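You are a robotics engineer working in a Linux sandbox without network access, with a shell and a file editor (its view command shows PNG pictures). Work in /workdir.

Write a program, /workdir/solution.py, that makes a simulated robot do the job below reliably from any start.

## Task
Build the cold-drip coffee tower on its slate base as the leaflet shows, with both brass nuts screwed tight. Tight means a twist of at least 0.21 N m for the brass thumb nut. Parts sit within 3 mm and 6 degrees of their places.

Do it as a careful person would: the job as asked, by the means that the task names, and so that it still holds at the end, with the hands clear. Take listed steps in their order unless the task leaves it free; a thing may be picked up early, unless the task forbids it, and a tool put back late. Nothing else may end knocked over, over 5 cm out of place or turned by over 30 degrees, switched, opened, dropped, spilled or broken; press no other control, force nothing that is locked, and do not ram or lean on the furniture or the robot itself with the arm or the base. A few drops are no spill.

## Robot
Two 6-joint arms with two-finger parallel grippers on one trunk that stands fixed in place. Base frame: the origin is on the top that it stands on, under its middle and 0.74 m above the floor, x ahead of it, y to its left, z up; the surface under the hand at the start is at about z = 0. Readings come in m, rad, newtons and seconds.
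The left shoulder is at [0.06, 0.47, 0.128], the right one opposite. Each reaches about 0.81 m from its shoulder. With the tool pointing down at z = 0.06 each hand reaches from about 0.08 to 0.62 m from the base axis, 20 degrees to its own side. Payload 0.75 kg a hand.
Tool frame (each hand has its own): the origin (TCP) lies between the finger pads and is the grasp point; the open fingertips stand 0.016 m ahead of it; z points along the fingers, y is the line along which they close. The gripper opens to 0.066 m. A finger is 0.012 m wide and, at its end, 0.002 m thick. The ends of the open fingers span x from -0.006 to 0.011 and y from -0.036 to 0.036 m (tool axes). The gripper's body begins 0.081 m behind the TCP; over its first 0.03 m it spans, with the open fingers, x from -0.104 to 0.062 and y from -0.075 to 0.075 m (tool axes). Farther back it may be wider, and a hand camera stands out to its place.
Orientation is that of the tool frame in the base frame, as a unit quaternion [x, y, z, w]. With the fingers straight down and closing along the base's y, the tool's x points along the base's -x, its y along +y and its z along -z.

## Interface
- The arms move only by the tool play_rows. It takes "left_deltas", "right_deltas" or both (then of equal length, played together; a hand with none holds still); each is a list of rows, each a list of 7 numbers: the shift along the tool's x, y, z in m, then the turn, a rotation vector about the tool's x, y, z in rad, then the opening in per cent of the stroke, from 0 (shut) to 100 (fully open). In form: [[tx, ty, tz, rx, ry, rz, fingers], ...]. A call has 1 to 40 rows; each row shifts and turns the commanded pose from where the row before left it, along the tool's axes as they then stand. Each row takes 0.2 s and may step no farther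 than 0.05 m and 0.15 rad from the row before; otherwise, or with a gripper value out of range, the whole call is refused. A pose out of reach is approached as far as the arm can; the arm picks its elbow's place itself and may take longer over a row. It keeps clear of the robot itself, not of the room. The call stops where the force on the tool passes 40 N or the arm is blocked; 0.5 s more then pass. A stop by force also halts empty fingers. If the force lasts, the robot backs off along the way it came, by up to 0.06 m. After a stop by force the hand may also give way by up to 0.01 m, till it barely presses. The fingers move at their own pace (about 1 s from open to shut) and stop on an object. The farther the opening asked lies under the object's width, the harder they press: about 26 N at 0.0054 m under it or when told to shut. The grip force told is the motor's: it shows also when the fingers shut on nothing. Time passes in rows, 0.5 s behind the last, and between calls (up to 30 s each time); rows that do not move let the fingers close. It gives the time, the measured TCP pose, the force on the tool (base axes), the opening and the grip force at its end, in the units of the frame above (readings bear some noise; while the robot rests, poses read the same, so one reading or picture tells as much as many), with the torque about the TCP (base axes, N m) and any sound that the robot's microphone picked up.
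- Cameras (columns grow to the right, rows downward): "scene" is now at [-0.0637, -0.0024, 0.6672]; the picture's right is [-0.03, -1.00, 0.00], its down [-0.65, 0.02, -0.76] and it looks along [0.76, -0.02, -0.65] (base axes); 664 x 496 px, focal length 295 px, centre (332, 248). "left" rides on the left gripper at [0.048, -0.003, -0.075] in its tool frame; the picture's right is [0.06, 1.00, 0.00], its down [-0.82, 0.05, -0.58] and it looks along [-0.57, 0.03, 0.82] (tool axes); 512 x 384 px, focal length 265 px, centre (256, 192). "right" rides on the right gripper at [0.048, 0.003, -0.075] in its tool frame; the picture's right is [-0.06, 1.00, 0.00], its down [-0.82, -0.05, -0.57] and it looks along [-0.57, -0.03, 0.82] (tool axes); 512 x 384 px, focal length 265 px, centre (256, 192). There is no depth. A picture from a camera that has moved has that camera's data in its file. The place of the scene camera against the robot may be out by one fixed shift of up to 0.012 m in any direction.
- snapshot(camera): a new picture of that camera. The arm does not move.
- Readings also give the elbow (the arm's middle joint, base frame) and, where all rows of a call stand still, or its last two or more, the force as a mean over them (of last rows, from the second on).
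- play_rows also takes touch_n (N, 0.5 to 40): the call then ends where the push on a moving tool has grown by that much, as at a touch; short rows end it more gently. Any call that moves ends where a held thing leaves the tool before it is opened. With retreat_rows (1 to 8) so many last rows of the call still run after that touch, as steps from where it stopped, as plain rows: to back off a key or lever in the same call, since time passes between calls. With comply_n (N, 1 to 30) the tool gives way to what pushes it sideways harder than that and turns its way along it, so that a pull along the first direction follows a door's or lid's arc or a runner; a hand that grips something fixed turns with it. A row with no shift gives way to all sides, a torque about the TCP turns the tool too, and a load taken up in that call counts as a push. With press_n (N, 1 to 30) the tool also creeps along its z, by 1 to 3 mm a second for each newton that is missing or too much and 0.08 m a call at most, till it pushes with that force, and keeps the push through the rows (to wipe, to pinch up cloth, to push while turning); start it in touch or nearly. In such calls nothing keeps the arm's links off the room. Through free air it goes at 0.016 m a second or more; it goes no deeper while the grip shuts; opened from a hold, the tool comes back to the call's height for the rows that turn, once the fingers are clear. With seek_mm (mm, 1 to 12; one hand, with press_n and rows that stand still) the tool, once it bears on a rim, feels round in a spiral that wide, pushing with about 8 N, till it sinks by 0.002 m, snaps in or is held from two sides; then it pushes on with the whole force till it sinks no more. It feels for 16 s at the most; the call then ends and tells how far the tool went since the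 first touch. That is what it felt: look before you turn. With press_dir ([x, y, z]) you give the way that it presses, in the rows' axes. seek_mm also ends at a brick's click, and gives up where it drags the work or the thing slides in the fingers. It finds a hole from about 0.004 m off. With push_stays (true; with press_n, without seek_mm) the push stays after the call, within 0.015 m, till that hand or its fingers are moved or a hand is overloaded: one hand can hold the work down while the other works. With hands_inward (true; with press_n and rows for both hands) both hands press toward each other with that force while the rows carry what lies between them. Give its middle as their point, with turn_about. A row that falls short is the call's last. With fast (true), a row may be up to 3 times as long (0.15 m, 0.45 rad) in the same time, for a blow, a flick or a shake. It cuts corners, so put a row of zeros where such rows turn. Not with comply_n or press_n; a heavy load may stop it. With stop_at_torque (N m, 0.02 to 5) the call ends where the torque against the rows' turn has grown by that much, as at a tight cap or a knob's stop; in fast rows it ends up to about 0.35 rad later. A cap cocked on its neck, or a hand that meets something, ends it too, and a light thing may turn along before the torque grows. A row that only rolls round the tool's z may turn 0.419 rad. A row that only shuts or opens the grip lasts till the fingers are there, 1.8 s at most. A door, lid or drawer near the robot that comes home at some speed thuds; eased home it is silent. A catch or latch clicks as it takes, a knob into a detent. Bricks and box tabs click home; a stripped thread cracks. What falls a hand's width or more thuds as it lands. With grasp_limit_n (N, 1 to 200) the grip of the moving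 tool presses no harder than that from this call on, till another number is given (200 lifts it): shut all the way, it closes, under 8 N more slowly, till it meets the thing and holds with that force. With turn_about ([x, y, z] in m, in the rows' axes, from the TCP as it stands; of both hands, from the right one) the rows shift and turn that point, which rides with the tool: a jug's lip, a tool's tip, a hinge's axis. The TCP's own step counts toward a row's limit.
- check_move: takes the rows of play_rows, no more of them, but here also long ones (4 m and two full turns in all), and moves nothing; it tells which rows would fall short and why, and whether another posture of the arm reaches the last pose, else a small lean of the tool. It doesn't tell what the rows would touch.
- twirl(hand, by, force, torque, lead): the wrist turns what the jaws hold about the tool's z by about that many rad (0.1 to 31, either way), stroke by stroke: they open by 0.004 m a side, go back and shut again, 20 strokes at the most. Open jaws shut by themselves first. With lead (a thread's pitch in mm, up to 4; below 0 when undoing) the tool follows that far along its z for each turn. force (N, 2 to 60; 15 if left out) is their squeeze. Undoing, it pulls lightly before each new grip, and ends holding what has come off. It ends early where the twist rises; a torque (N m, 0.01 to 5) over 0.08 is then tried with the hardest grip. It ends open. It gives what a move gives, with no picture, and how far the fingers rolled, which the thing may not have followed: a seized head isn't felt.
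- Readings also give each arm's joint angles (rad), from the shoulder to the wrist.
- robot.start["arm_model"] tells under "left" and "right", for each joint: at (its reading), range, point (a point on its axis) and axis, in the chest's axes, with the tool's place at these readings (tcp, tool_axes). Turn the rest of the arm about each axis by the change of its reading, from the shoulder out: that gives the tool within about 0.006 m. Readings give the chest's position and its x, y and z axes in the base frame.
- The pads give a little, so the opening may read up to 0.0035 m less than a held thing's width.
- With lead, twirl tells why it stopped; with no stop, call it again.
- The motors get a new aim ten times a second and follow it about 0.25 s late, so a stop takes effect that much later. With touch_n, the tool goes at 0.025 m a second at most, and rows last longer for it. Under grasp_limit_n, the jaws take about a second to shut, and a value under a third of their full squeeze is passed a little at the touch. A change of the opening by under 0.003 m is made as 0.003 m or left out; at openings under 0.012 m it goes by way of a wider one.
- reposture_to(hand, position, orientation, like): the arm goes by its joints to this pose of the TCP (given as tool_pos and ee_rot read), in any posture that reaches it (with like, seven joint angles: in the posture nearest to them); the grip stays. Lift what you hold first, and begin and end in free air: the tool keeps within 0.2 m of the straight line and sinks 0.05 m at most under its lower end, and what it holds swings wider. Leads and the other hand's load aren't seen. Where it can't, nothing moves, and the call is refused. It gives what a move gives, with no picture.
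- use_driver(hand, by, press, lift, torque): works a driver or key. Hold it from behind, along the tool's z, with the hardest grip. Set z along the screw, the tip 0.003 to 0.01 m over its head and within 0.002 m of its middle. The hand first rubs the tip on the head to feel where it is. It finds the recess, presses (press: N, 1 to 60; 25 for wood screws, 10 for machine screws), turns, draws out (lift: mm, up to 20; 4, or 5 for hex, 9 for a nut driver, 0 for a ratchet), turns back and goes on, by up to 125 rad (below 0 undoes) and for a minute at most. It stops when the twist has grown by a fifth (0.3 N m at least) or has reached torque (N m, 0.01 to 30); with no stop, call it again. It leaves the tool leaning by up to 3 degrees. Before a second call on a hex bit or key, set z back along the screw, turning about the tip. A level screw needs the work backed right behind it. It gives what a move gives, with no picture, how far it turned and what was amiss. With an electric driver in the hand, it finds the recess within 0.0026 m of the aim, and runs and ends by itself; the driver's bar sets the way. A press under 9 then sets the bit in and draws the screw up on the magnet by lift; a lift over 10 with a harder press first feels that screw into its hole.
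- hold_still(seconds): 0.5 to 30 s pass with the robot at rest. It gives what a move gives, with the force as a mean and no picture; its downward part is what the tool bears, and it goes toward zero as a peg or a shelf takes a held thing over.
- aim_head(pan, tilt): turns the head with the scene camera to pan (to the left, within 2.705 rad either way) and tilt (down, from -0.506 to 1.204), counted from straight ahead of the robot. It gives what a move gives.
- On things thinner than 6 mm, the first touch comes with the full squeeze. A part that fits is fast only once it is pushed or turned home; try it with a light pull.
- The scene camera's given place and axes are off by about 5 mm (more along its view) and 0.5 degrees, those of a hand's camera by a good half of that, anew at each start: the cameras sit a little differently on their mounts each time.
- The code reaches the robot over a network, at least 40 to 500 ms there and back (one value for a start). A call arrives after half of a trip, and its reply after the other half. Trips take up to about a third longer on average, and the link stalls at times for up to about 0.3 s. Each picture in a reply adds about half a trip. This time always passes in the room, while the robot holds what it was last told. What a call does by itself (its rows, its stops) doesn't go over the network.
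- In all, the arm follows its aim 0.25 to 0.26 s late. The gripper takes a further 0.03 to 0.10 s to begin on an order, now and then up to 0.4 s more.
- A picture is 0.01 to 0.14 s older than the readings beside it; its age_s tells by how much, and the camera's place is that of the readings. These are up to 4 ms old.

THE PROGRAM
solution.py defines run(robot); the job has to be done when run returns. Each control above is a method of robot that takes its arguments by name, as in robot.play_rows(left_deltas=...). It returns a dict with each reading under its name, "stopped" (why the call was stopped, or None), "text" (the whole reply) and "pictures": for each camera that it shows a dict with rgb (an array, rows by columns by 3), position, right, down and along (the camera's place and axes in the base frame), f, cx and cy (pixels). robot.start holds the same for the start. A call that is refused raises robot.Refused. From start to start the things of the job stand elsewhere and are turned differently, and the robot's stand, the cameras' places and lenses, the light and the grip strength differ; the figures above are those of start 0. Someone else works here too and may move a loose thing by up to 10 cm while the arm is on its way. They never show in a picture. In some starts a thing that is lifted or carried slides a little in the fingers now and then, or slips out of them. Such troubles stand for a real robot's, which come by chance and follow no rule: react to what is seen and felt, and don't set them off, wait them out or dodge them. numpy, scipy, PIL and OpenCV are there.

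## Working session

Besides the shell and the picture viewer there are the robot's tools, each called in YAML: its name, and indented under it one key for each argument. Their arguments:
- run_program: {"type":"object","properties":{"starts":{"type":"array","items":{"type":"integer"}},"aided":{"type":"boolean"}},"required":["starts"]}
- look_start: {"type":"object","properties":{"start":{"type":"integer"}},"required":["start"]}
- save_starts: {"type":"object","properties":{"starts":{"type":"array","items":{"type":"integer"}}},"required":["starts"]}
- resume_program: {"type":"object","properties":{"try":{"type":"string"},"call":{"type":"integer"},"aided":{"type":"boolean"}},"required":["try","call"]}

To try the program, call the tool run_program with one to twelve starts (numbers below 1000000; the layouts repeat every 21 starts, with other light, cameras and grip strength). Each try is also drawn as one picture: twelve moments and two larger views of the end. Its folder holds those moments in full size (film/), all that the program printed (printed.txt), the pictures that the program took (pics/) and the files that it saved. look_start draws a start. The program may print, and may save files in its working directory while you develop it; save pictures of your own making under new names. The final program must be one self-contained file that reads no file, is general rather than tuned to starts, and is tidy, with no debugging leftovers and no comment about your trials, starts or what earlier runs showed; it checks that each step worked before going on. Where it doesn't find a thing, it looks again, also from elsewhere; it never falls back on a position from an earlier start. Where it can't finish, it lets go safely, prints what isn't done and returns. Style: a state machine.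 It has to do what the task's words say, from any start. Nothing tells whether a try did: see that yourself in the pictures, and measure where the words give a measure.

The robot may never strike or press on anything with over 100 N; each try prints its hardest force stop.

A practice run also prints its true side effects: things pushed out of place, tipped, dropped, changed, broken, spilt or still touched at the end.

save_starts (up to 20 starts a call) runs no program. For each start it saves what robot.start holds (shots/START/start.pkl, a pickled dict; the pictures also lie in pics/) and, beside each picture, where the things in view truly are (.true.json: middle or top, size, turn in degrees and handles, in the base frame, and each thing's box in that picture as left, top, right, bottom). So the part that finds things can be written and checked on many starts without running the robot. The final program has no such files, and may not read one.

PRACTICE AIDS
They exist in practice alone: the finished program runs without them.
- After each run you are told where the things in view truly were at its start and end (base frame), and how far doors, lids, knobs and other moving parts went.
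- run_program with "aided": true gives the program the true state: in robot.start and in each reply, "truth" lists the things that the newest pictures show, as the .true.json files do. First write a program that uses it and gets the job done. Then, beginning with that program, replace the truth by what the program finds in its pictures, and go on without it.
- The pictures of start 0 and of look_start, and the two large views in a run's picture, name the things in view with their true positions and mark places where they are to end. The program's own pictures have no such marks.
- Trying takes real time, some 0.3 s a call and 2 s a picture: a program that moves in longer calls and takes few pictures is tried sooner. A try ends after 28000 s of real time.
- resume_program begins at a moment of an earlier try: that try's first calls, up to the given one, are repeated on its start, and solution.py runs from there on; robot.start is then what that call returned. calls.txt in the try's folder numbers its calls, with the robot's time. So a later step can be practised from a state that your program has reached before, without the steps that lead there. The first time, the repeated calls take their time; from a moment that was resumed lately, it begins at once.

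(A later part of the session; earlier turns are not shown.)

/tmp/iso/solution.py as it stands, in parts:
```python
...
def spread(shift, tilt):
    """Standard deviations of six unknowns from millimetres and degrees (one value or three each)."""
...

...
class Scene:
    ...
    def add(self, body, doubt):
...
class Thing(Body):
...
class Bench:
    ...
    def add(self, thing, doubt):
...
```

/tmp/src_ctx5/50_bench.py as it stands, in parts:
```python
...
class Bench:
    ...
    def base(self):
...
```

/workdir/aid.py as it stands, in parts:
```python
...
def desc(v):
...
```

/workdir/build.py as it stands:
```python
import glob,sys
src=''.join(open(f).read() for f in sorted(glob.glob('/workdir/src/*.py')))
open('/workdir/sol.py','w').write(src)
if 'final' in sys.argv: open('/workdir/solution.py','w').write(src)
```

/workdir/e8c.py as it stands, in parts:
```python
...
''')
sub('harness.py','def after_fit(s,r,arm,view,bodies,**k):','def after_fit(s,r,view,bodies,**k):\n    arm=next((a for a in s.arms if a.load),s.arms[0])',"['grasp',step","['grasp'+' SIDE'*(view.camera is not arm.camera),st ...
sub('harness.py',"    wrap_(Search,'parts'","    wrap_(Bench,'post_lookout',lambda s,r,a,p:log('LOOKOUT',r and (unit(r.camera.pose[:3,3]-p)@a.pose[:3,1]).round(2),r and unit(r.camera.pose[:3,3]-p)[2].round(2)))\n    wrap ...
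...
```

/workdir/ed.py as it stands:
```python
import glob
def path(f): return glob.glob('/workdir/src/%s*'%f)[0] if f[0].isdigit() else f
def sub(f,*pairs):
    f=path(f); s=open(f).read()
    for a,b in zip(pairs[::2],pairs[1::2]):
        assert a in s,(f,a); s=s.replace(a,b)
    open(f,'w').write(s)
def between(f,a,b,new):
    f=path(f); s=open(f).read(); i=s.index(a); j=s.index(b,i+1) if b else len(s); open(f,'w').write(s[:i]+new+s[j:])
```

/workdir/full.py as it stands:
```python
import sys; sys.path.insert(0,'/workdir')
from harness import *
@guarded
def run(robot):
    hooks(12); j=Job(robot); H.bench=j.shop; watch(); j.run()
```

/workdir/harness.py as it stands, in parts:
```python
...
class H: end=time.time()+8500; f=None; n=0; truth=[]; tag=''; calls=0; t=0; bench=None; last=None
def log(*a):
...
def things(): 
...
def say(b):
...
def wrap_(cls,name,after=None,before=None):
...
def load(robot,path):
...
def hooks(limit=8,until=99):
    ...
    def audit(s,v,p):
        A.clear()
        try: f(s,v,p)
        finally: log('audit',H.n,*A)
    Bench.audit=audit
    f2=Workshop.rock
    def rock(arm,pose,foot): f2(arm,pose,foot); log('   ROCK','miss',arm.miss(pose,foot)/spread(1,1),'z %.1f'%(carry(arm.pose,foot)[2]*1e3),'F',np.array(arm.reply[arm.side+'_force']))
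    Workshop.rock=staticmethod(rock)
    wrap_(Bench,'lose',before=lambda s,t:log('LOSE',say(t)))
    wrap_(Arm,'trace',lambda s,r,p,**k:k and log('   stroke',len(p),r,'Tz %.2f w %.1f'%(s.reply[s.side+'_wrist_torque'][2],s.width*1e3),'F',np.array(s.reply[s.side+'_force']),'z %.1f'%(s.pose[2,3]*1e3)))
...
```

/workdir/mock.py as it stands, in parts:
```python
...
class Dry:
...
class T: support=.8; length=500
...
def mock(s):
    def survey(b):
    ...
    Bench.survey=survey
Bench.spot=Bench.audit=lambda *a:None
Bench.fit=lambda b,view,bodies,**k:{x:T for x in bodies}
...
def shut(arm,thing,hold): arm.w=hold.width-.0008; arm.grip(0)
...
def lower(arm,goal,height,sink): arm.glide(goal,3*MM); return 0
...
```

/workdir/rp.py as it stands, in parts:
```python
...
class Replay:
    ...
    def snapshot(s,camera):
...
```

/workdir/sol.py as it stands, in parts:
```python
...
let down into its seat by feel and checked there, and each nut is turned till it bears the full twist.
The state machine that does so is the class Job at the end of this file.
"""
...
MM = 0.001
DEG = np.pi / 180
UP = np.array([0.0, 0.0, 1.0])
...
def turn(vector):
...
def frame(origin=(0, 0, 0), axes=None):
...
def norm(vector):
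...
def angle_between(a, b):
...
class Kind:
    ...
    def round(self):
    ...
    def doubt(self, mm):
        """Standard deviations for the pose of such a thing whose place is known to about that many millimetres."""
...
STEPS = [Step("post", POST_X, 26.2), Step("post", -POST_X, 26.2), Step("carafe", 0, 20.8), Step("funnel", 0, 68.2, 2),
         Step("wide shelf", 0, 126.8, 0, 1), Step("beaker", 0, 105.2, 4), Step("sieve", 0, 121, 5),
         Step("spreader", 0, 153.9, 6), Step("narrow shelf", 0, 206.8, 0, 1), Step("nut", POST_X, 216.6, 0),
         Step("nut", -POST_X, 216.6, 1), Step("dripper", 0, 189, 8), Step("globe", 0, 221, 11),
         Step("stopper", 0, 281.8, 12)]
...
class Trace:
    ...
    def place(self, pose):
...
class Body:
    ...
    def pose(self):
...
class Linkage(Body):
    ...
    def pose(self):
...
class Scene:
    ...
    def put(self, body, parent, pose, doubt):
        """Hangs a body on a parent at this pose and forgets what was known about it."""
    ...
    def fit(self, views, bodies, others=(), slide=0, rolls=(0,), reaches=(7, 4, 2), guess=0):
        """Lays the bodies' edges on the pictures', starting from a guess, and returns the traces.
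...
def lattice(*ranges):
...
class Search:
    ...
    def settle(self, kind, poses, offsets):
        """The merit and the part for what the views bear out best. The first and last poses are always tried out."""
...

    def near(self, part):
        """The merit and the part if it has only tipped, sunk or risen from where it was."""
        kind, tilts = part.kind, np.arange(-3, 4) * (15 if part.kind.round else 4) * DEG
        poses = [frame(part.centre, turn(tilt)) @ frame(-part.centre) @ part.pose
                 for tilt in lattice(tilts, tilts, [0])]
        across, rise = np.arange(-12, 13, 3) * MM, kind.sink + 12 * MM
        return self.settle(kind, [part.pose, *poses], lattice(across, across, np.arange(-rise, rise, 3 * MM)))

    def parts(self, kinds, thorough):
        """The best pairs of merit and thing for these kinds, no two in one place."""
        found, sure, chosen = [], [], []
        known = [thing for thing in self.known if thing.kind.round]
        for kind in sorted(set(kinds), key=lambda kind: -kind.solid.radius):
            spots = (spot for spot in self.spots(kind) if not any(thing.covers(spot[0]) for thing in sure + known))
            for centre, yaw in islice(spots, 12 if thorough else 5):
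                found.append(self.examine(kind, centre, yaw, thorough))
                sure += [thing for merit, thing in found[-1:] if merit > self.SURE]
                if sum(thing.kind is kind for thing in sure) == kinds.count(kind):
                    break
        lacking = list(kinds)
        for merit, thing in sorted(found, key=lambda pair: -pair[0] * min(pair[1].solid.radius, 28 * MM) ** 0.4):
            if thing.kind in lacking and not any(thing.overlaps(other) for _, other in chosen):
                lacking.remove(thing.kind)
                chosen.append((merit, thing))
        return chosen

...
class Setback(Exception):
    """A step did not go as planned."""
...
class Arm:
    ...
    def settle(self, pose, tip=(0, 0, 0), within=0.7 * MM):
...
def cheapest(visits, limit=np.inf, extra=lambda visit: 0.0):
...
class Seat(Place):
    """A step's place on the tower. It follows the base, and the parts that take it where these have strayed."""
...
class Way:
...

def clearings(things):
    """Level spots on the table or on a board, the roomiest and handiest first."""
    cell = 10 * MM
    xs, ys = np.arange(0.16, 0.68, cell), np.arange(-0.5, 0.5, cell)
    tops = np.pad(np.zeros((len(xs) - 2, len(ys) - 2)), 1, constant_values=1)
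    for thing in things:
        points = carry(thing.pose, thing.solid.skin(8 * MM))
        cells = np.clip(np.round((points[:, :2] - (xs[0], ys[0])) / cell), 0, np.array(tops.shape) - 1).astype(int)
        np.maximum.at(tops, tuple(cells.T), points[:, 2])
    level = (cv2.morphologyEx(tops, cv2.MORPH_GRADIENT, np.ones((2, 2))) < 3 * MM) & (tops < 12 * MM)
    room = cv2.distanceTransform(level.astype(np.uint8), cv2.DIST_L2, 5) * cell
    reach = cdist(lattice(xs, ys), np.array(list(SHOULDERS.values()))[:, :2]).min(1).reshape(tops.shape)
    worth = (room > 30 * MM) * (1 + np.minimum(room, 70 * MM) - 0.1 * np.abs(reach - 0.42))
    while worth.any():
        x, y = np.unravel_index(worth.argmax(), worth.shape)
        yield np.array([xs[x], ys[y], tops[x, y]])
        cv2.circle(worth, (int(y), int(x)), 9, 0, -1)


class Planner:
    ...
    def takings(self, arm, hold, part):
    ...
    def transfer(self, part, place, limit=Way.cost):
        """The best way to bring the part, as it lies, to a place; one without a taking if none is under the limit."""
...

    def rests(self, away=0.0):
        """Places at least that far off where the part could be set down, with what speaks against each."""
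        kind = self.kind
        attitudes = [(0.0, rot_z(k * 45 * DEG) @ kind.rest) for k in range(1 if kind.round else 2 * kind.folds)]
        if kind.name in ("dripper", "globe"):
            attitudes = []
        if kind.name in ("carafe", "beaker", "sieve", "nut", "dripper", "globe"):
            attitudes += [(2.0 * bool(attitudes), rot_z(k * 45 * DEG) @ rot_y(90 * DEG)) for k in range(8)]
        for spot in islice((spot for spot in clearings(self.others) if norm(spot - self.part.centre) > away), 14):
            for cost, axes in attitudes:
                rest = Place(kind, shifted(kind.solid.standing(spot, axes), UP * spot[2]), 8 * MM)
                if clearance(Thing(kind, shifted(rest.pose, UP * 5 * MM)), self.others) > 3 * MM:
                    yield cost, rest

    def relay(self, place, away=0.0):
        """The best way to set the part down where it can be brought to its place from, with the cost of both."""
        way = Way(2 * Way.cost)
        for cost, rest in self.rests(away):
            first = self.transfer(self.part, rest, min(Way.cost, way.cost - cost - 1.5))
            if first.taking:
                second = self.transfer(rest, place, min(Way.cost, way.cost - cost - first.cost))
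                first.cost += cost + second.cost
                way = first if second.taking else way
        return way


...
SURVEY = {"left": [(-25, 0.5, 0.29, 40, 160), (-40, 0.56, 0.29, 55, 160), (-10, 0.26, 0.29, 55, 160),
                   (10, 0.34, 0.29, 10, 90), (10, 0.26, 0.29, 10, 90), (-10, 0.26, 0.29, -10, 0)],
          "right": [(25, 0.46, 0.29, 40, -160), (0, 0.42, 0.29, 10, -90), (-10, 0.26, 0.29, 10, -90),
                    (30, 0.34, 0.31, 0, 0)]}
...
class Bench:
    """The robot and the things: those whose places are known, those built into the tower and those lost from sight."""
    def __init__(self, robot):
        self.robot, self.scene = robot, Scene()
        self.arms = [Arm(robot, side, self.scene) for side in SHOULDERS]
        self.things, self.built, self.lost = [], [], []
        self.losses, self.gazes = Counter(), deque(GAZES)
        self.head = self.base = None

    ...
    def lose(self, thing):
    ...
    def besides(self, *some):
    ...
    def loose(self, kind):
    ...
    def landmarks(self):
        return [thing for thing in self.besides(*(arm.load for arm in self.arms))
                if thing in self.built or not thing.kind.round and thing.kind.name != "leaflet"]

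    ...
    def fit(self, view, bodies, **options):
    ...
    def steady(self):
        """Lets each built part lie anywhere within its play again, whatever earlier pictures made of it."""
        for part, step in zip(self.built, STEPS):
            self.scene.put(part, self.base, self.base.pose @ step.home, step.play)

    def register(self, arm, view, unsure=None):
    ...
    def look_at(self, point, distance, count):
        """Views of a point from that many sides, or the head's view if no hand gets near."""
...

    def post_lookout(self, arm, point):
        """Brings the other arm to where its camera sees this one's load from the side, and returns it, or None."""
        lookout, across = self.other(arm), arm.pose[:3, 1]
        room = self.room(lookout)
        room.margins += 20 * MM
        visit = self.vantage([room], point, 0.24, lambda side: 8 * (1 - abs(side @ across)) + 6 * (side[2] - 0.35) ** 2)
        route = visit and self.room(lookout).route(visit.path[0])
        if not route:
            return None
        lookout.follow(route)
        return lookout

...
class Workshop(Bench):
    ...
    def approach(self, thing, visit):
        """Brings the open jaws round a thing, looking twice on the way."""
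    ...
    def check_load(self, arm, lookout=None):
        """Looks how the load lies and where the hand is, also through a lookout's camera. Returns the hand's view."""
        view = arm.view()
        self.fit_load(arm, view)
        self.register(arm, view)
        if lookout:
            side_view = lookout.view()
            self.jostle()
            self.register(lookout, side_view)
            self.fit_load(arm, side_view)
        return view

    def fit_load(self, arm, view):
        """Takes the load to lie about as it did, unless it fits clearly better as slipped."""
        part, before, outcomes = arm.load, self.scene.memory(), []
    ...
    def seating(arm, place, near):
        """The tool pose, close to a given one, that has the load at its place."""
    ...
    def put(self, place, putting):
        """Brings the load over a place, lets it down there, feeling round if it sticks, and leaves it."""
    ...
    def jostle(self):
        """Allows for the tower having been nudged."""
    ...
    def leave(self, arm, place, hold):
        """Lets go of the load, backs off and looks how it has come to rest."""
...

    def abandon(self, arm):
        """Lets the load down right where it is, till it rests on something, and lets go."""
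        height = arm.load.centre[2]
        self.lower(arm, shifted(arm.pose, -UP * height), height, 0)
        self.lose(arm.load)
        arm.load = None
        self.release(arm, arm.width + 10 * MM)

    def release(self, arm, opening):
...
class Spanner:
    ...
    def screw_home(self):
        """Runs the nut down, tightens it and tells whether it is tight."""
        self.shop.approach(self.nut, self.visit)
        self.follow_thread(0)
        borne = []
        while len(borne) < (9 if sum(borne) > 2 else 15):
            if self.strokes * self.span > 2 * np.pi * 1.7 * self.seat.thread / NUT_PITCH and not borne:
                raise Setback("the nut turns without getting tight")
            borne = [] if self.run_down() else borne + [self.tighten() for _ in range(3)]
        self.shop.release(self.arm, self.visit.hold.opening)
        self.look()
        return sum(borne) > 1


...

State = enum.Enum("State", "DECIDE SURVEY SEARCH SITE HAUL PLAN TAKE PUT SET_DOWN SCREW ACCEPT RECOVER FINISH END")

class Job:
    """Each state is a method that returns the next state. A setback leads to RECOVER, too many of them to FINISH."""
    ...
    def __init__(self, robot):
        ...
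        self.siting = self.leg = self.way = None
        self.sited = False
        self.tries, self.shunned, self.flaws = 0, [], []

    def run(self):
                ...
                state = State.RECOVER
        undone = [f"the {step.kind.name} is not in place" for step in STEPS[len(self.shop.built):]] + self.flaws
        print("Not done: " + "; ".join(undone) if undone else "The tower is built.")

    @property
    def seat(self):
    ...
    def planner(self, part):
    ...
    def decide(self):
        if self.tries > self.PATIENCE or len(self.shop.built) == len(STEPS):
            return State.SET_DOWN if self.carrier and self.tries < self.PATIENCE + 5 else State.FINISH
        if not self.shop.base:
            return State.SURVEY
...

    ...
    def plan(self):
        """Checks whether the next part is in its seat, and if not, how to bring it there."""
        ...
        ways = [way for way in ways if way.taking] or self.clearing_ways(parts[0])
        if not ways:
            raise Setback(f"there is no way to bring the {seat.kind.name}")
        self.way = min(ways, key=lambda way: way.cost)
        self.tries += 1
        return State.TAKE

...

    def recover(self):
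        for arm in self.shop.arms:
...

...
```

```bash
cd /workdir && export OMP_NUM_THREADS=1 && python3 - <<'E'
from ed import *
# E
sub('60','(9 if sum(borne) > 2 else 15)','(9 if sum(borne) > 2 else 33)')
# B
sub('60','''            self.jostle()
            if left < min(place.sink / 2, 5 * MM):
                return self.leave(arm, place, putting.hold)
''','''            self.jostle()
            if left < min(place.sink / 2, 5 * MM):
                self.check_load(arm)
                left = (arm.load.centre - place.centre)[2]
                if left < 5.5 * MM:
                    return self.leave(arm, place, putting.hold)
''')
between('38','    def near(self','    def parts(self','''    def near(self, part):
        """The merit and the part if it has only tipped, sunk or risen from where it was."""
        kind, tilts = part.kind, np.arange(-3, 4) * (15 if part.kind.round else 4)
        pivots = [(part.centre, tilts)] + [(part.pose[:3, 3], range(-40, 41, 5))] * (kind.name == "post")
        poses = [frame(pivot, turn(tilt * DEG)) @ frame(-pivot) @ part.pose
                 for pivot, tilts in pivots for tilt in lattice(tilts, tilts, [0])]
        across, rise = np.arange(-12, 13, 3) * MM, kind.sink + 12 * MM
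        return self.settle(kind, [part.pose, *poses], lattice(across, across, np.arange(-rise, rise, 3 * MM)))

''')
# C
sub('45','''def clearings(things):
    """Level spots on the table or on a board, the roomiest and handiest first."""''','''def clearings(things, spacing):
    """Level spots on the table or on a board, that many centimetres apart, the roomiest and handiest first."""''',
'(int(y), int(x)), 9, 0, -1)','(int(y), int(x)), spacing, 0, -1)',
'def rests(self, away=0.0):','def rests(self, away=0.0, spacing=9, count=14):',
'''        for spot in islice((spot for spot in clearings(self.others) if norm(spot - self.part.centre) > away), 14):
''','''        spots = (spot for spot in clearings(self.others, spacing) if norm(spot - self.part.centre) > away)
        for spot in islice(spots, count):
''',
'''        for cost, rest in self.rests(away):
            first = self.transfer(self.part, rest, min(Way.cost, way.cost - cost - 1.5))
            if first.taking:
                second = self.transfer(rest, place, min(Way.cost, way.cost - cost - first.cost))
                first.cost += cost + second.cost
                way = first if second.taking else way
        return way
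''','''        for rests in (self.rests(away), self.rests(away, spacing=4, count=90)):
            for cost, rest in () if way.taking else rests:
                first = self.transfer(self.part, rest, min(Way.cost, way.cost - cost - 1.5))
                if first.taking:
                    second = self.transfer(rest, place, min(Way.cost, way.cost - cost - first.cost))
                    first.cost += cost + second.cost
                    way = first if second.taking else way
        return way

    def grasping(self):
        """The best visit that takes hold of the part and need not lift it out, or None."""
        return cheapest([self.visit(arm, hold, taking.pose, taking.stages[:-1])
                         for hold, arm in product(self.kind.holds, self.arms)
                         for taking in self.takings(arm, hold, self.part)], Way.cost, lambda visit: visit.hold.cost)
''')
sub('70','''        if not ways:
            raise Setback(f"there is no way to bring''','''        if not ways:
            self.shunned.clear()
            self.shop.lose(parts[0])
            raise Setback(f"there is no way to bring''')
# D
sub('50','''        self.things, self.built, self.lost = [], [], []
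''','''        self.things, self.built, self.lost, self.doubted = [], [], [], []
''','''self.besides(*(arm.load for arm in self.arms))
                if thing in self.built''','''self.besides(*self.doubted, *(arm.load for arm in self.arms))
                if thing in self.built''','''            self.scene.put(part, self.base, self.base.pose @ step.home, step.play)
''','''            if part not in self.doubted:
                self.scene.put(part, self.base, self.base.pose @ step.home, step.play)
''','''    def post_lookout(self''','''    def observe(self, part, rider):
        """Finds how a built part lies now, with the help of one that sits true on it."""
        self.doubted = []
        self.steady()
        self.doubted = [part, rider]
        views = self.look_at(part.centre, 0.24, 3)
        self.scene.put(part, self.base, part.pose, part.kind.doubt(4))
        self.scene.put(rider, part, rider.pose, rider.kind.doubt(0.7))
        self.scene.fit(views, self.doubted, self.besides(part, rider), reaches=(12, 7, 4, 2))

    def post_lookout(self''')
sub('60','''    def abandon(self''','''    def reseat(self, part, seat, visit):
        """Raises a cocked part just clear of its seat, sets it level and lets it down again."""
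        arm = visit.arm
        self.approach(part, visit)
        self.shut(arm, part, visit.hold)
        try:
            arm.load = part
            self.lower(arm, self.seating(arm, seat, arm.pose), seat.sink, seat.sink)
        finally:
            arm.load = None
        self.release(arm, visit.hold.opening)

    def abandon(self''')
between('70','State = enum','class Job','''State = enum.Enum("State", "DECIDE SURVEY SEARCH SITE HAUL PLAN TAKE PUT SET_DOWN SCREW ACCEPT INSPECT RESEAT "
                           "RECOVER FINISH END")


''')
sub('70','''        if self.tries > self.PATIENCE or len(self.shop.built) == len(STEPS):
            return State.SET_DOWN if self.carrier and self.tries < self.PATIENCE + 5 else State.FINISH
''','''        if self.tries > self.PATIENCE:
            return State.SET_DOWN if self.carrier and self.tries < self.PATIENCE + 5 else State.FINISH
        if len(self.shop.built) == len(STEPS):
            return State.INSPECT
''','''    def recover(self)''','''    def inspect(self):
        """Checks that the work on the tower has not jolted the carafe onto the rim of its shallow recess."""
        shop, number = self.shop, [step.kind.name for step in STEPS].index("carafe")
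        self.way = Way(part=shop.built[number], place=Seat(shop.base, STEPS[number], shop.built))
        shop.observe(self.way.part, shop.built[number + 1])
        rise = (self.way.part.centre - self.way.place.centre)[2]
        self.cocked = rise / (3.5 * MM) + angle_between(self.way.part.pose[:3, 2], UP) / (7 * DEG) > 1
        return State.RESEAT if self.cocked else State.FINISH

    def reseat(self):
        self.tries += 3
        visit = self.planner(self.way.part).grasping()
        if not visit:
            raise Setback("there is no room to take hold of the carafe")
        self.shunned.append(visit.pose)
        self.shop.reseat(self.way.part, self.way.place, visit)
        return State.DECIDE

    def recover(self)''','''        self.sited = False
        self.tries,''','''        self.sited = self.cocked = False
        self.tries,''','''+ self.flaws
''','''+ self.flaws
        undone += ["the carafe sits cocked"] if self.cocked else []
''')
E
python3 build.py && cat > g6.py <<'E'
from mock import *
for s in range(21):
    try: W=pickle.load(open(f'worlds/{s}.pkl','rb')); site=pickle.load(open('worlds/site%d.pkl'%s,'rb'))
    except Exception: continue
    mock(s); rb=Dry(pickle.load(open(f'shots/{s}/start.pkl','rb'))); rb.job=j=Job(rb); b=j.shop; b.survey()
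    for st in STEPS: b.built.append(b.loose(st.kind)[0])
    b.steady(); t=time.time(); v=j.planner(b.built[2]).grasping()
    print(s,round(b.base.yaw/DEG),v and (v.arm.side,round(v.cost,1),round(v.strain,1),round(v.hold.cost,1),v.hold.width,desc(v)),'%.1fs'%(time.time()-t))
E
python3 g6.py
```

```text
0 15 ('right', np.float64(2.2), 0.3, np.float64(2.0), 0.055799999999999995, ' 2.2 b 104 l 75 r0 q3 1.38 q4  1.55 q5 1.15') 4.1s
1 30 ('right', np.float64(2.6), 0.7, np.float64(2.0), 0.055799999999999995, ' 2.6 b 119 l 75 r0 q3 0.89 q4  1.33 q5 1.46') 3.7s
2 32 ('right', np.float64(2.1), 0.2, np.float64(2.0), 0.055799999999999995, ' 2.1 b 121 l 75 r0 q3 1.39 q4  1.29 q5 1.50') 4.9s
3 9 ('right', np.float64(2.3), 0.3, np.float64(2.0), 0.055799999999999995, ' 2.3 b  98 l 75 r0 q3 1.51 q4  1.64 q5 1.08') 3.9s
4 20 ('right', np.float64(2.2), 0.3, np.float64(2.0), 0.055799999999999995, ' 2.2 b 110 l 75 r0 q3 1.36 q4  1.47 q5 1.25') 4.2s
5 10 ('left', np.float64(2.6), 0.6, np.float64(2.0), 0.055799999999999995, ' 2.6 b -79 l 75 r0 q3 1.91 q4 -2.16 q5 0.86') 4.7s
6 84 ('left', np.float64(3.7), 0.3, np.float64(3.1), 0.0455, ' 3.7 b  -6 l 62 r0 q3 1.49 q4  1.36 q5 0.86') 3.7s
7 9 ('right', np.float64(2.2), 0.3, np.float64(2.0), 0.055799999999999995, ' 2.2 b  99 l 75 r0 q3 1.48 q4  1.64 q5 1.08') 4.2s
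8 6 ('right', np.float64(2.3), 0.4, np.float64(2.0), 0.055799999999999995, ' 2.3 b  95 l 75 r0 q3 1.66 q4  1.74 q5 1.03') 4.4s
9 10 ('right', np.float64(2.2), 0.3, np.float64(2.0), 0.055799999999999995, ' 2.2 b 100 l 75 r0 q3 1.47 q4  1.60 q5 1.11') 4.1s
10 76 ('left', np.float64(3.3), 0.4, np.float64(1.6), 0.055799999999999995, ' 3.3 b -13 l 62 r0 q3 1.41 q4  1.47 q5 0.68') 3.4s
11 11 ('left', np.float64(2.6), 0.7, np.float64(2.0), 0.055799999999999995, ' 2.6 b -78 l 75 r0 q3 1.82 q4 -2.21 q5 0.80') 4.6s
12 88 None 4.0s
13 11 ('right', np.float64(2.4), 0.3, np.float64(2.0), 0.055799999999999995, ' 2.4 b 101 l 75 r0 q3 1.35 q4  1.57 q5 1.12') 3.6s
14 26 ('right', np.float64(3.1), 0.2, np.float64(1.6), 0.055799999999999995, ' 3.1 b 115 l 62 r0 q3 1.11 q4  1.15 q5 1.30') 3.6s
15 10 ('right', np.float64(2.3), 0.3, np.float64(2.0), 0.055799999999999995, ' 2.3 b 100 l 75 r0 q3 1.45 q4  1.63 q5 1.07') 3.9s
16 61 None 4.4s
17 8 ('right', np.float64(2.3), 0.3, np.float64(2.0), 0.055799999999999995, ' 2.3 b  98 l 75 r0 q3 1.46 q4  1.61 q5 1.10') 3.8s
18 11 ('right', np.float64(2.3), 0.3, np.float64(2.0), 0.055799999999999995, ' 2.3 b 101 l 75 r0 q3 1.52 q4  1.64 q5 1.09') 4.3s
19 -4 ('left', np.float64(2.3), 0.4, np.float64(2.0), 0.055799999999999995, ' 2.3 b -93 l 75 r0 q3 1.41 q4 -1.77 q5 0.89') 5.0s
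```

```bash
cd /workdir && cat > j2.py <<'E'
# final inspection on a finished tower of an unaided try
import sys; sys.path.insert(0,'/workdir')
from harness import *
@guarded
def run(robot):
    hooks(12); st=dict(robot.snapshot(camera='left')); st['pictures']={**st['pictures'],**robot.snapshot(camera='right')['pictures']}; robot.start=st
    j=Job(robot); H.bench=b=j.shop
    def tower(s,*a):
        if not s.built:
            s.base=s.things[1]
            for step in STEPS: s.add(Thing(step.kind),spread(1,1)); s.built.append(s.things[-1])
            s.steady()
    wrap_(Bench,'calibrate',before=tower)
    b.survey(); j.sited=True; j.run()
E
python3 - <<'E'
from ed import *
sub('harness.py',"    wrap_(Bench,'lose',","    wrap_(Bench,'observe',lambda s,r,p,q:log('OBSERVED',say(p),say(q),'rise %.1f'%(1e3*(p.pose[2,3]-STEPS[2].home[2,3]))))\n    wrap_(Bench,'lose',")
E
cp j2.py solution.py
```

```text
(no output)
```

resume_program:
  try: "036_start64"
  call: 1022
  aided: true

```text
start 64: the program ran to its end; ended at 3215 s after 2 calls; force stops 0; side effects: none; picture: runs/055_start64/film.png
truly, at the start (base frame, m): slate tower base middle [0.509, -0.001, 0.013], turned -63.0 degrees; cherry post middle [0.541, -0.436, 0.026], turned 104.0 degrees; cherry post middle [0.529, -0.387, 0.026], turned 104.0 degrees; wide tower shelf middle [0.519, -0.317, 0.021], turned -166.0 degrees; narrow tower shelf middle [0.499, -0.24, 0.021], turned -166.0 degrees; amber glass carafe middle [0.413, 0.163, 0.04], turned -106.0 degrees; china funnel middle [0.66, -0.005, 0.015], turned 147.0 degrees; glass brewing beaker middle [0.437, 0.266, 0.032], turned 92.0 degrees; steel coffee sieve middle [0.527, 0.269, 0.029], turned 92.0 degrees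; drip spreader middle [0.616, 0.174, 0.022], turned 92.0 degrees; brass dripper middle [0.524, 0.367, 0.031], turned 92.0 degrees; blue water globe middle [0.432, 0.39, 0.042], turned -73.0 degrees; cherry globe stopper middle [0.609, 0.37, 0.022], turned 92.0 degrees; brass thumb nut middle [0.613, 0.242, 0.017], turned 92.0 degrees; brass thumb nut middle [0.6, 0.292, 0.017], turned 55.0 degrees; coffee tower leaflet middle [0.217, -0.026, 0.133], turned 92.0 degrees
truly, at the end (base frame, m): slate tower base middle [0.461, -0.066, 0.013], turned 3.0 degrees; cherry post middle [0.396, -0.069, 0.119], turned 0.0 degrees; wide tower shelf middle [0.461, -0.066, 0.132], turned -177.0 degrees; narrow tower shelf middle [0.461, -0.065, 0.211], turned -177.0 degrees; amber glass carafe middle [0.461, -0.066, 0.055], turned -124.0 degrees; china funnel middle [0.462, -0.061, 0.085], turned 94.0 degrees; glass brewing beaker middle [0.461, -0.066, 0.128], turned -38.0 degrees; steel coffee sieve middle [0.462, -0.066, 0.141], turned 112.0 degrees; drip spreader middle [0.461, -0.065, 0.166], turned 97.0 degrees; brass dripper middle [0.461, -0.065, 0.21], turned 106.0 degrees; blue water globe middle [0.461, -0.065, 0.254], turned -176.0 degrees; cherry globe stopper middle [0.46, -0.065, 0.295], turned 109.0 degrees; brass thumb nut middle [0.396, -0.068, 0.226], turned 96.0 degrees; small red t-shirt middle [0.529, -0.73, 0.039], its own corners (two of the hem, then the upper outer ends) [[0.574, -0.723, 0.007], [0.533, -0.718, 0.005], [0.48, -0.659, 0.005], [0.552, -0.831, 0.005]], the middle of its top edge [0.476, -0.746, 0.011], 20% lying open; wash tray middle [0.525, -0.737, 0.016], turned 92.0 degrees
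", line 1149, in __init__
    self.read(robot.start)
    ~~~~~~~~~^^^^^^^^^^^^^
  File "/workdir/sol.py", line 1160, in read
    angles = np.delete(reply[self.side + "_joint angles"], 2) * JOINT_SIGNS[self.side]
                       ~~~~~^^^^^^^^^^^^^^^^^^^^^^^^^^^^^
KeyError: 'left_joint angles'
```

```bash
cd /workdir && python3 - <<'E'
from ed import *
sub('j2.py',"st=dict(robot.snapshot(camera='left')); st['pictures']={**st['pictures'],","st=dict(robot.start); st['pictures']={**robot.snapshot(camera='left')['pictures'],")
E
cp j2.py solution.py; grep -c "def reseat" sol.py; grep -c OBSERVED harness.py
```

```text
2
1
```

resume_program:
  try: "036_start64"
  call: 1022
  aided: true

```text
start 64: the program ran to its end; ended at 3438 s after 63 calls; force stops 0; side effects: none; picture: runs/056_start64/film.png
truly, at the start (base frame, m): slate tower base middle [0.509, -0.001, 0.013], turned -63.0 degrees; cherry post middle [0.541, -0.436, 0.026], turned 104.0 degrees; cherry post middle [0.529, -0.387, 0.026], turned 104.0 degrees; wide tower shelf middle [0.519, -0.317, 0.021], turned -166.0 degrees; narrow tower shelf middle [0.499, -0.24, 0.021], turned -166.0 degrees; amber glass carafe middle [0.413, 0.163, 0.04], turned -106.0 degrees; china funnel middle [0.66, -0.005, 0.015], turned 147.0 degrees; glass brewing beaker middle [0.437, 0.266, 0.032], turned 92.0 degrees; steel coffee sieve middle [0.527, 0.269, 0.029], turned 92.0 degrees; drip spreader middle [0.616, 0.174, 0.022], turned 92.0 degrees; brass dripper middle [0.524, 0.367, 0.031], turned 92.0 degrees; blue water globe middle [0.432, 0.39, 0.042], turned -73.0 degrees; cherry globe stopper middle [0.609, 0.37, 0.022], turned 92.0 degrees; brass thumb nut middle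 [0.613, 0.242, 0.017], turned 92.0 degrees; brass thumb nut middle [0.6, 0.292, 0.017], turned 55.0 degrees; coffee tower leaflet middle [0.217, -0.026, 0.133], turned 92.0 degrees
truly, at the end (base frame, m): slate tower base middle [0.461, -0.066, 0.013], turned 3.0 degrees; cherry post middle [0.526, -0.062, 0.119], turned 2.0 degrees; cherry post middle [0.396, -0.069, 0.119], turned 0.0 degrees; wide tower shelf middle [0.461, -0.066, 0.132], turned -177.0 degrees; narrow tower shelf middle [0.461, -0.066, 0.211], turned -177.0 degrees; amber glass carafe middle [0.461, -0.065, 0.052], turned -125.0 degrees; china funnel middle [0.461, -0.064, 0.083], turned 93.0 degrees; glass brewing beaker middle [0.461, -0.066, 0.128], turned -38.0 degrees; steel coffee sieve middle [0.462, -0.066, 0.141], turned 112.0 degrees; drip spreader middle [0.461, -0.065, 0.166], turned 97.0 degrees; brass dripper middle [0.461, -0.065, 0.21], turned 106.0 degrees; blue water globe middle [0.461, -0.065, 0.254], turned -176.0 degrees; cherry globe stopper middle [0.46, -0.065, 0.295], turned 109.0 degrees; brass thumb nut middle [0.396, -0.069, 0.226], turned 96.0 degrees; small red t-shirt middle [0.529, -0.73, 0.039], its own corners (two of the hem, then the upper outer ends) [[0.574, -0.723, 0.007], [0.533, -0.718, 0.005], [0.48, -0.659, 0.005], [0.552, -0.831, 0.005]], the middle of its top edge [0.476, -0.746, 0.011], 20% lying open; wash tray middle [0.525, -0.737, 0.016], turned 92.0 degrees
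63 The tower is built.
```

```bash
cd /workdir
sed -n '/INSPECT/,$p' runs/056_start64/log.txt | grep -v "len 1[0-9][0-9][0-9]$" | cut -c1-170
```

```text
  26 ===== INSPECT  pic 14 t 3304 cpu 20
  28 fit 15 sup 0.91 len 591
  28 fit 15 sup 0.78 len 4360 | 0.83 base tilt 0.0 err [-0.7  0.7  0.2] ttilt 0
  31 fit 16 sup 0.95 len 557
  31 fit 16 sup 0.80 len 2576 | 0.85 base tilt 0.0 err [-0.7  0.5  0.2] ttilt 0
  33 fit 17 sup 0.92 len 557
  33 fit 17 sup 0.76 len 2795 | 0.92 base tilt 0.0 err [-0.6  0.5  0.2] ttilt 0
  33 OBSERVED carafe tilt 7.9 err [-0.8  0.3  0.8] ttilt 7 funnel tilt 8.6 err [-0.2 -0.4  1.6] ttilt 7 rise 3.9
  33 ===== RESEAT  pic 17 t 3335 cpu 23
  36 fit 18 sup 0.92 len 557
  36 fit 18 sup 0.81 len 3692 | 0.86 base tilt 0.0 err [-0.6  0.5  0.2] ttilt 0
  36 audit 18
  36 fit 18 sup 0.80 len 231 | 0.80 carafe tilt 8.8 err [-0.7  0.8  0.7] ttilt 7
  38 fit 19 sup 0.81 len 294 | 0.81 carafe tilt 8.4 err [-0.8  0.6  0.7] ttilt 7
  41    nudge miss [ 0.4 -0.1  1.2  0.2 -0.   0.5] z 61.1 F [-1.8  0.2 -1.2] lead [  1.1 -11.9  -0.2   0.9   1.3  -2.6]
  42 grip 0.0 -> 54.8 force 32.8
  43    nudge miss [ 0.1  0.9  4.3  4.  -1.   1.8] z 22.5 F [-0.5 -0.3 -1.3] lead [  3.1 -15.9  -6.2   6.1   0.6  -3.8]
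  44    nudge miss [ 0.4  0.3  3.7  2.  -1.1  2.2] z 23.1 F [-1.3 -1.  -2. ] lead [ -0.9 -15.7  -4.7  -0.7  -0.1  -0.1]
  45    nudge miss [ 1.1  0.2  4.   1.2 -1.4  2.2] z 22.8 F [ 2.4 -2.8 -2.8] lead [ -0.9 -14.8  -8.7   6.7   0.9  -6.9]
  46    nudge miss [-0.5  0.8  0.9  0.7 -1.2  2.3] z 25.9 F [ 2.8 -2.9 -5.1] lead [ -0.8 -15.3  -0.7  -0.6  -2.   -0.2]
  47    nudge miss [ 0.6 -0.2  2.3  0.1 -1.6  2.2] z 24.5 F [ 3.2 -3.  -5. ] lead [ -1.3 -13.7  -0.3  -1.2  -1.4   1.6]
  48    LOWER miss [ 0.7  0.7 -2.3 -0.4 -1.3  1.8] z 21.8 F [ 8.2 -8.  -3.9] lead [ -2.4 -11.9  15.   -8.2 -13.8  11.4]
  49    LOWER miss [ 0.4  2.4 -7.2 -0.3 -0.8  1.3] z 21.7 F [ 9.2 -7.1 -1.1] lead [ 0.6 -3.6 13.4 -1.8 -8.2  7.6]
  51 grip 66.0 -> 65.8 force 0.0
  52 ===== INSPECT  pic 19 t 3389 cpu 27
  54   TRUTH MOVED amber glass carafe ([0.461, -0.066, 0.055], 7) -> [0.461, -0.065, 0.052] 0
  54   TRUTH MOVED china funnel ([0.462, -0.061, 0.085], 7) -> [0.461, -0.064, 0.083] 0
  54 fit 20 sup 0.94 len 557
  54 fit 20 sup 0.83 len 2869 | 0.81 base tilt 0.0 err [-0.6  0.5  0.2] ttilt 0
  58 fit 21 sup 0.92 len 591
  58 fit 21 sup 0.87 len 2621 | 0.93 base tilt 0.0 err [-0.6  0.4  0.2] ttilt 0
  61 fit 22 sup 0.95 len 591
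  61 fit 22 sup 0.76 len 3662 | 0.93 base tilt 0.0 err [-0.5  0.4  0.2] ttilt 0
  61 OBSERVED carafe tilt 0.5 err [-0.   0.3  0.9] ttilt 0 funnel tilt 0.3 err [-0.2 -0.1  0.7] ttilt 0 rise 0.7
  61 ===== FINISH  pic 22 t 3424 cpu 29
  63 PRINT The tower is built.
```

```bash
cd /workdir && export OMP_NUM_THREADS=1 && python3 - <<'E'
from ed import *
sub('mock.py','Bench.spot=Bench.audit=','Bench.spot=Bench.observe=Bench.audit=')
E
cat u8.py; (timeout 400 python3 mock.py "[1,16]" > /tmp/m1.txt 2>&1 &); cat > u8.py <<'E'
from rp import *
os.chdir('/tmp/rp')
j=load(Replay(37,64),'/workdir/runs/037_start64/st/j329.pkl'); j.shop.doubted=[]; t=time.time()
print(j.plan(),j.way.cost,j.way.place.centre,time.time()-t)
E
timeout 500 python3 u8.py; sleep 45; cat /tmp/m1.txt
```

```text
from rp import *
for c in (318,329):
  j=load(Replay(37,64),'runs/037_start64/st/j%d.pkl'%c); part=j.shop.loose(j.seat.kind)[0]; print(say(part),len(j.shunned),part.pose[:3,2]*57)
  p=Planner(j.shop.arms,part,j.shop.things); seat=j.seat
  for arm in j.shop.arms:
      for h in part.kind.holds:
        T=p.takings(arm,h,part)
        for t in T:
            g=[room().gaps(a) for a,(_,room) in zip(t.path,t.stages)]
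            if min(x.min() for x in g)>-.008: print(arm.side,'hold %.1f'%h.cost,'%.1f '%t.strain+desc(t),[x.min().round(4)*1e3 for x in g],g[0]*1e3)
  for cost,rest in p.rests():
    a=p.transfer(part,rest); b=p.transfer(rest,seat)
    print(rest.centre*1e3,'%.1f %.1f'%(a.cost,b.cost),end='; ')
  print()
State.TAKE 13.975723652760713 [0.6 0.  0. ] 33.81927466392517
1 pos:r6.8 pos:r5.2 car:l4.9 fun:r8.1 wid:r4.4 bea:l5.0 sie:l3.4 spr:l2.7 nar:r3.7 nut:l2.3 (l90) nut:l3.3 (r138) dri:l2.8 glo:l1.9 sto:l2.8 <The tower is built.> base [ 0.45 -0.  ] 30 sim 1522s cpu 30s
16 pos:r7.3 pos:r7.2 car:l5.9 fun:l6.2 wid:r3.0 bea:l4.9 sie:l3.6 spr:l6.6 nar:r3.1 nut:l4.0 (l96) nut:l5.7 (r140) dri>REST:l5.3 dri:l2.9 glo:l2.0 sto:l3.2 <The tower is built.> base [ 0.44 -0.03] 61 sim 1558s cpu 34s
```

```bash
cd /workdir && cp full.py solution.py && df -h /workdir | tail -1
```

```text
/dev/vda        252G  6.5G   75G   8% /
```

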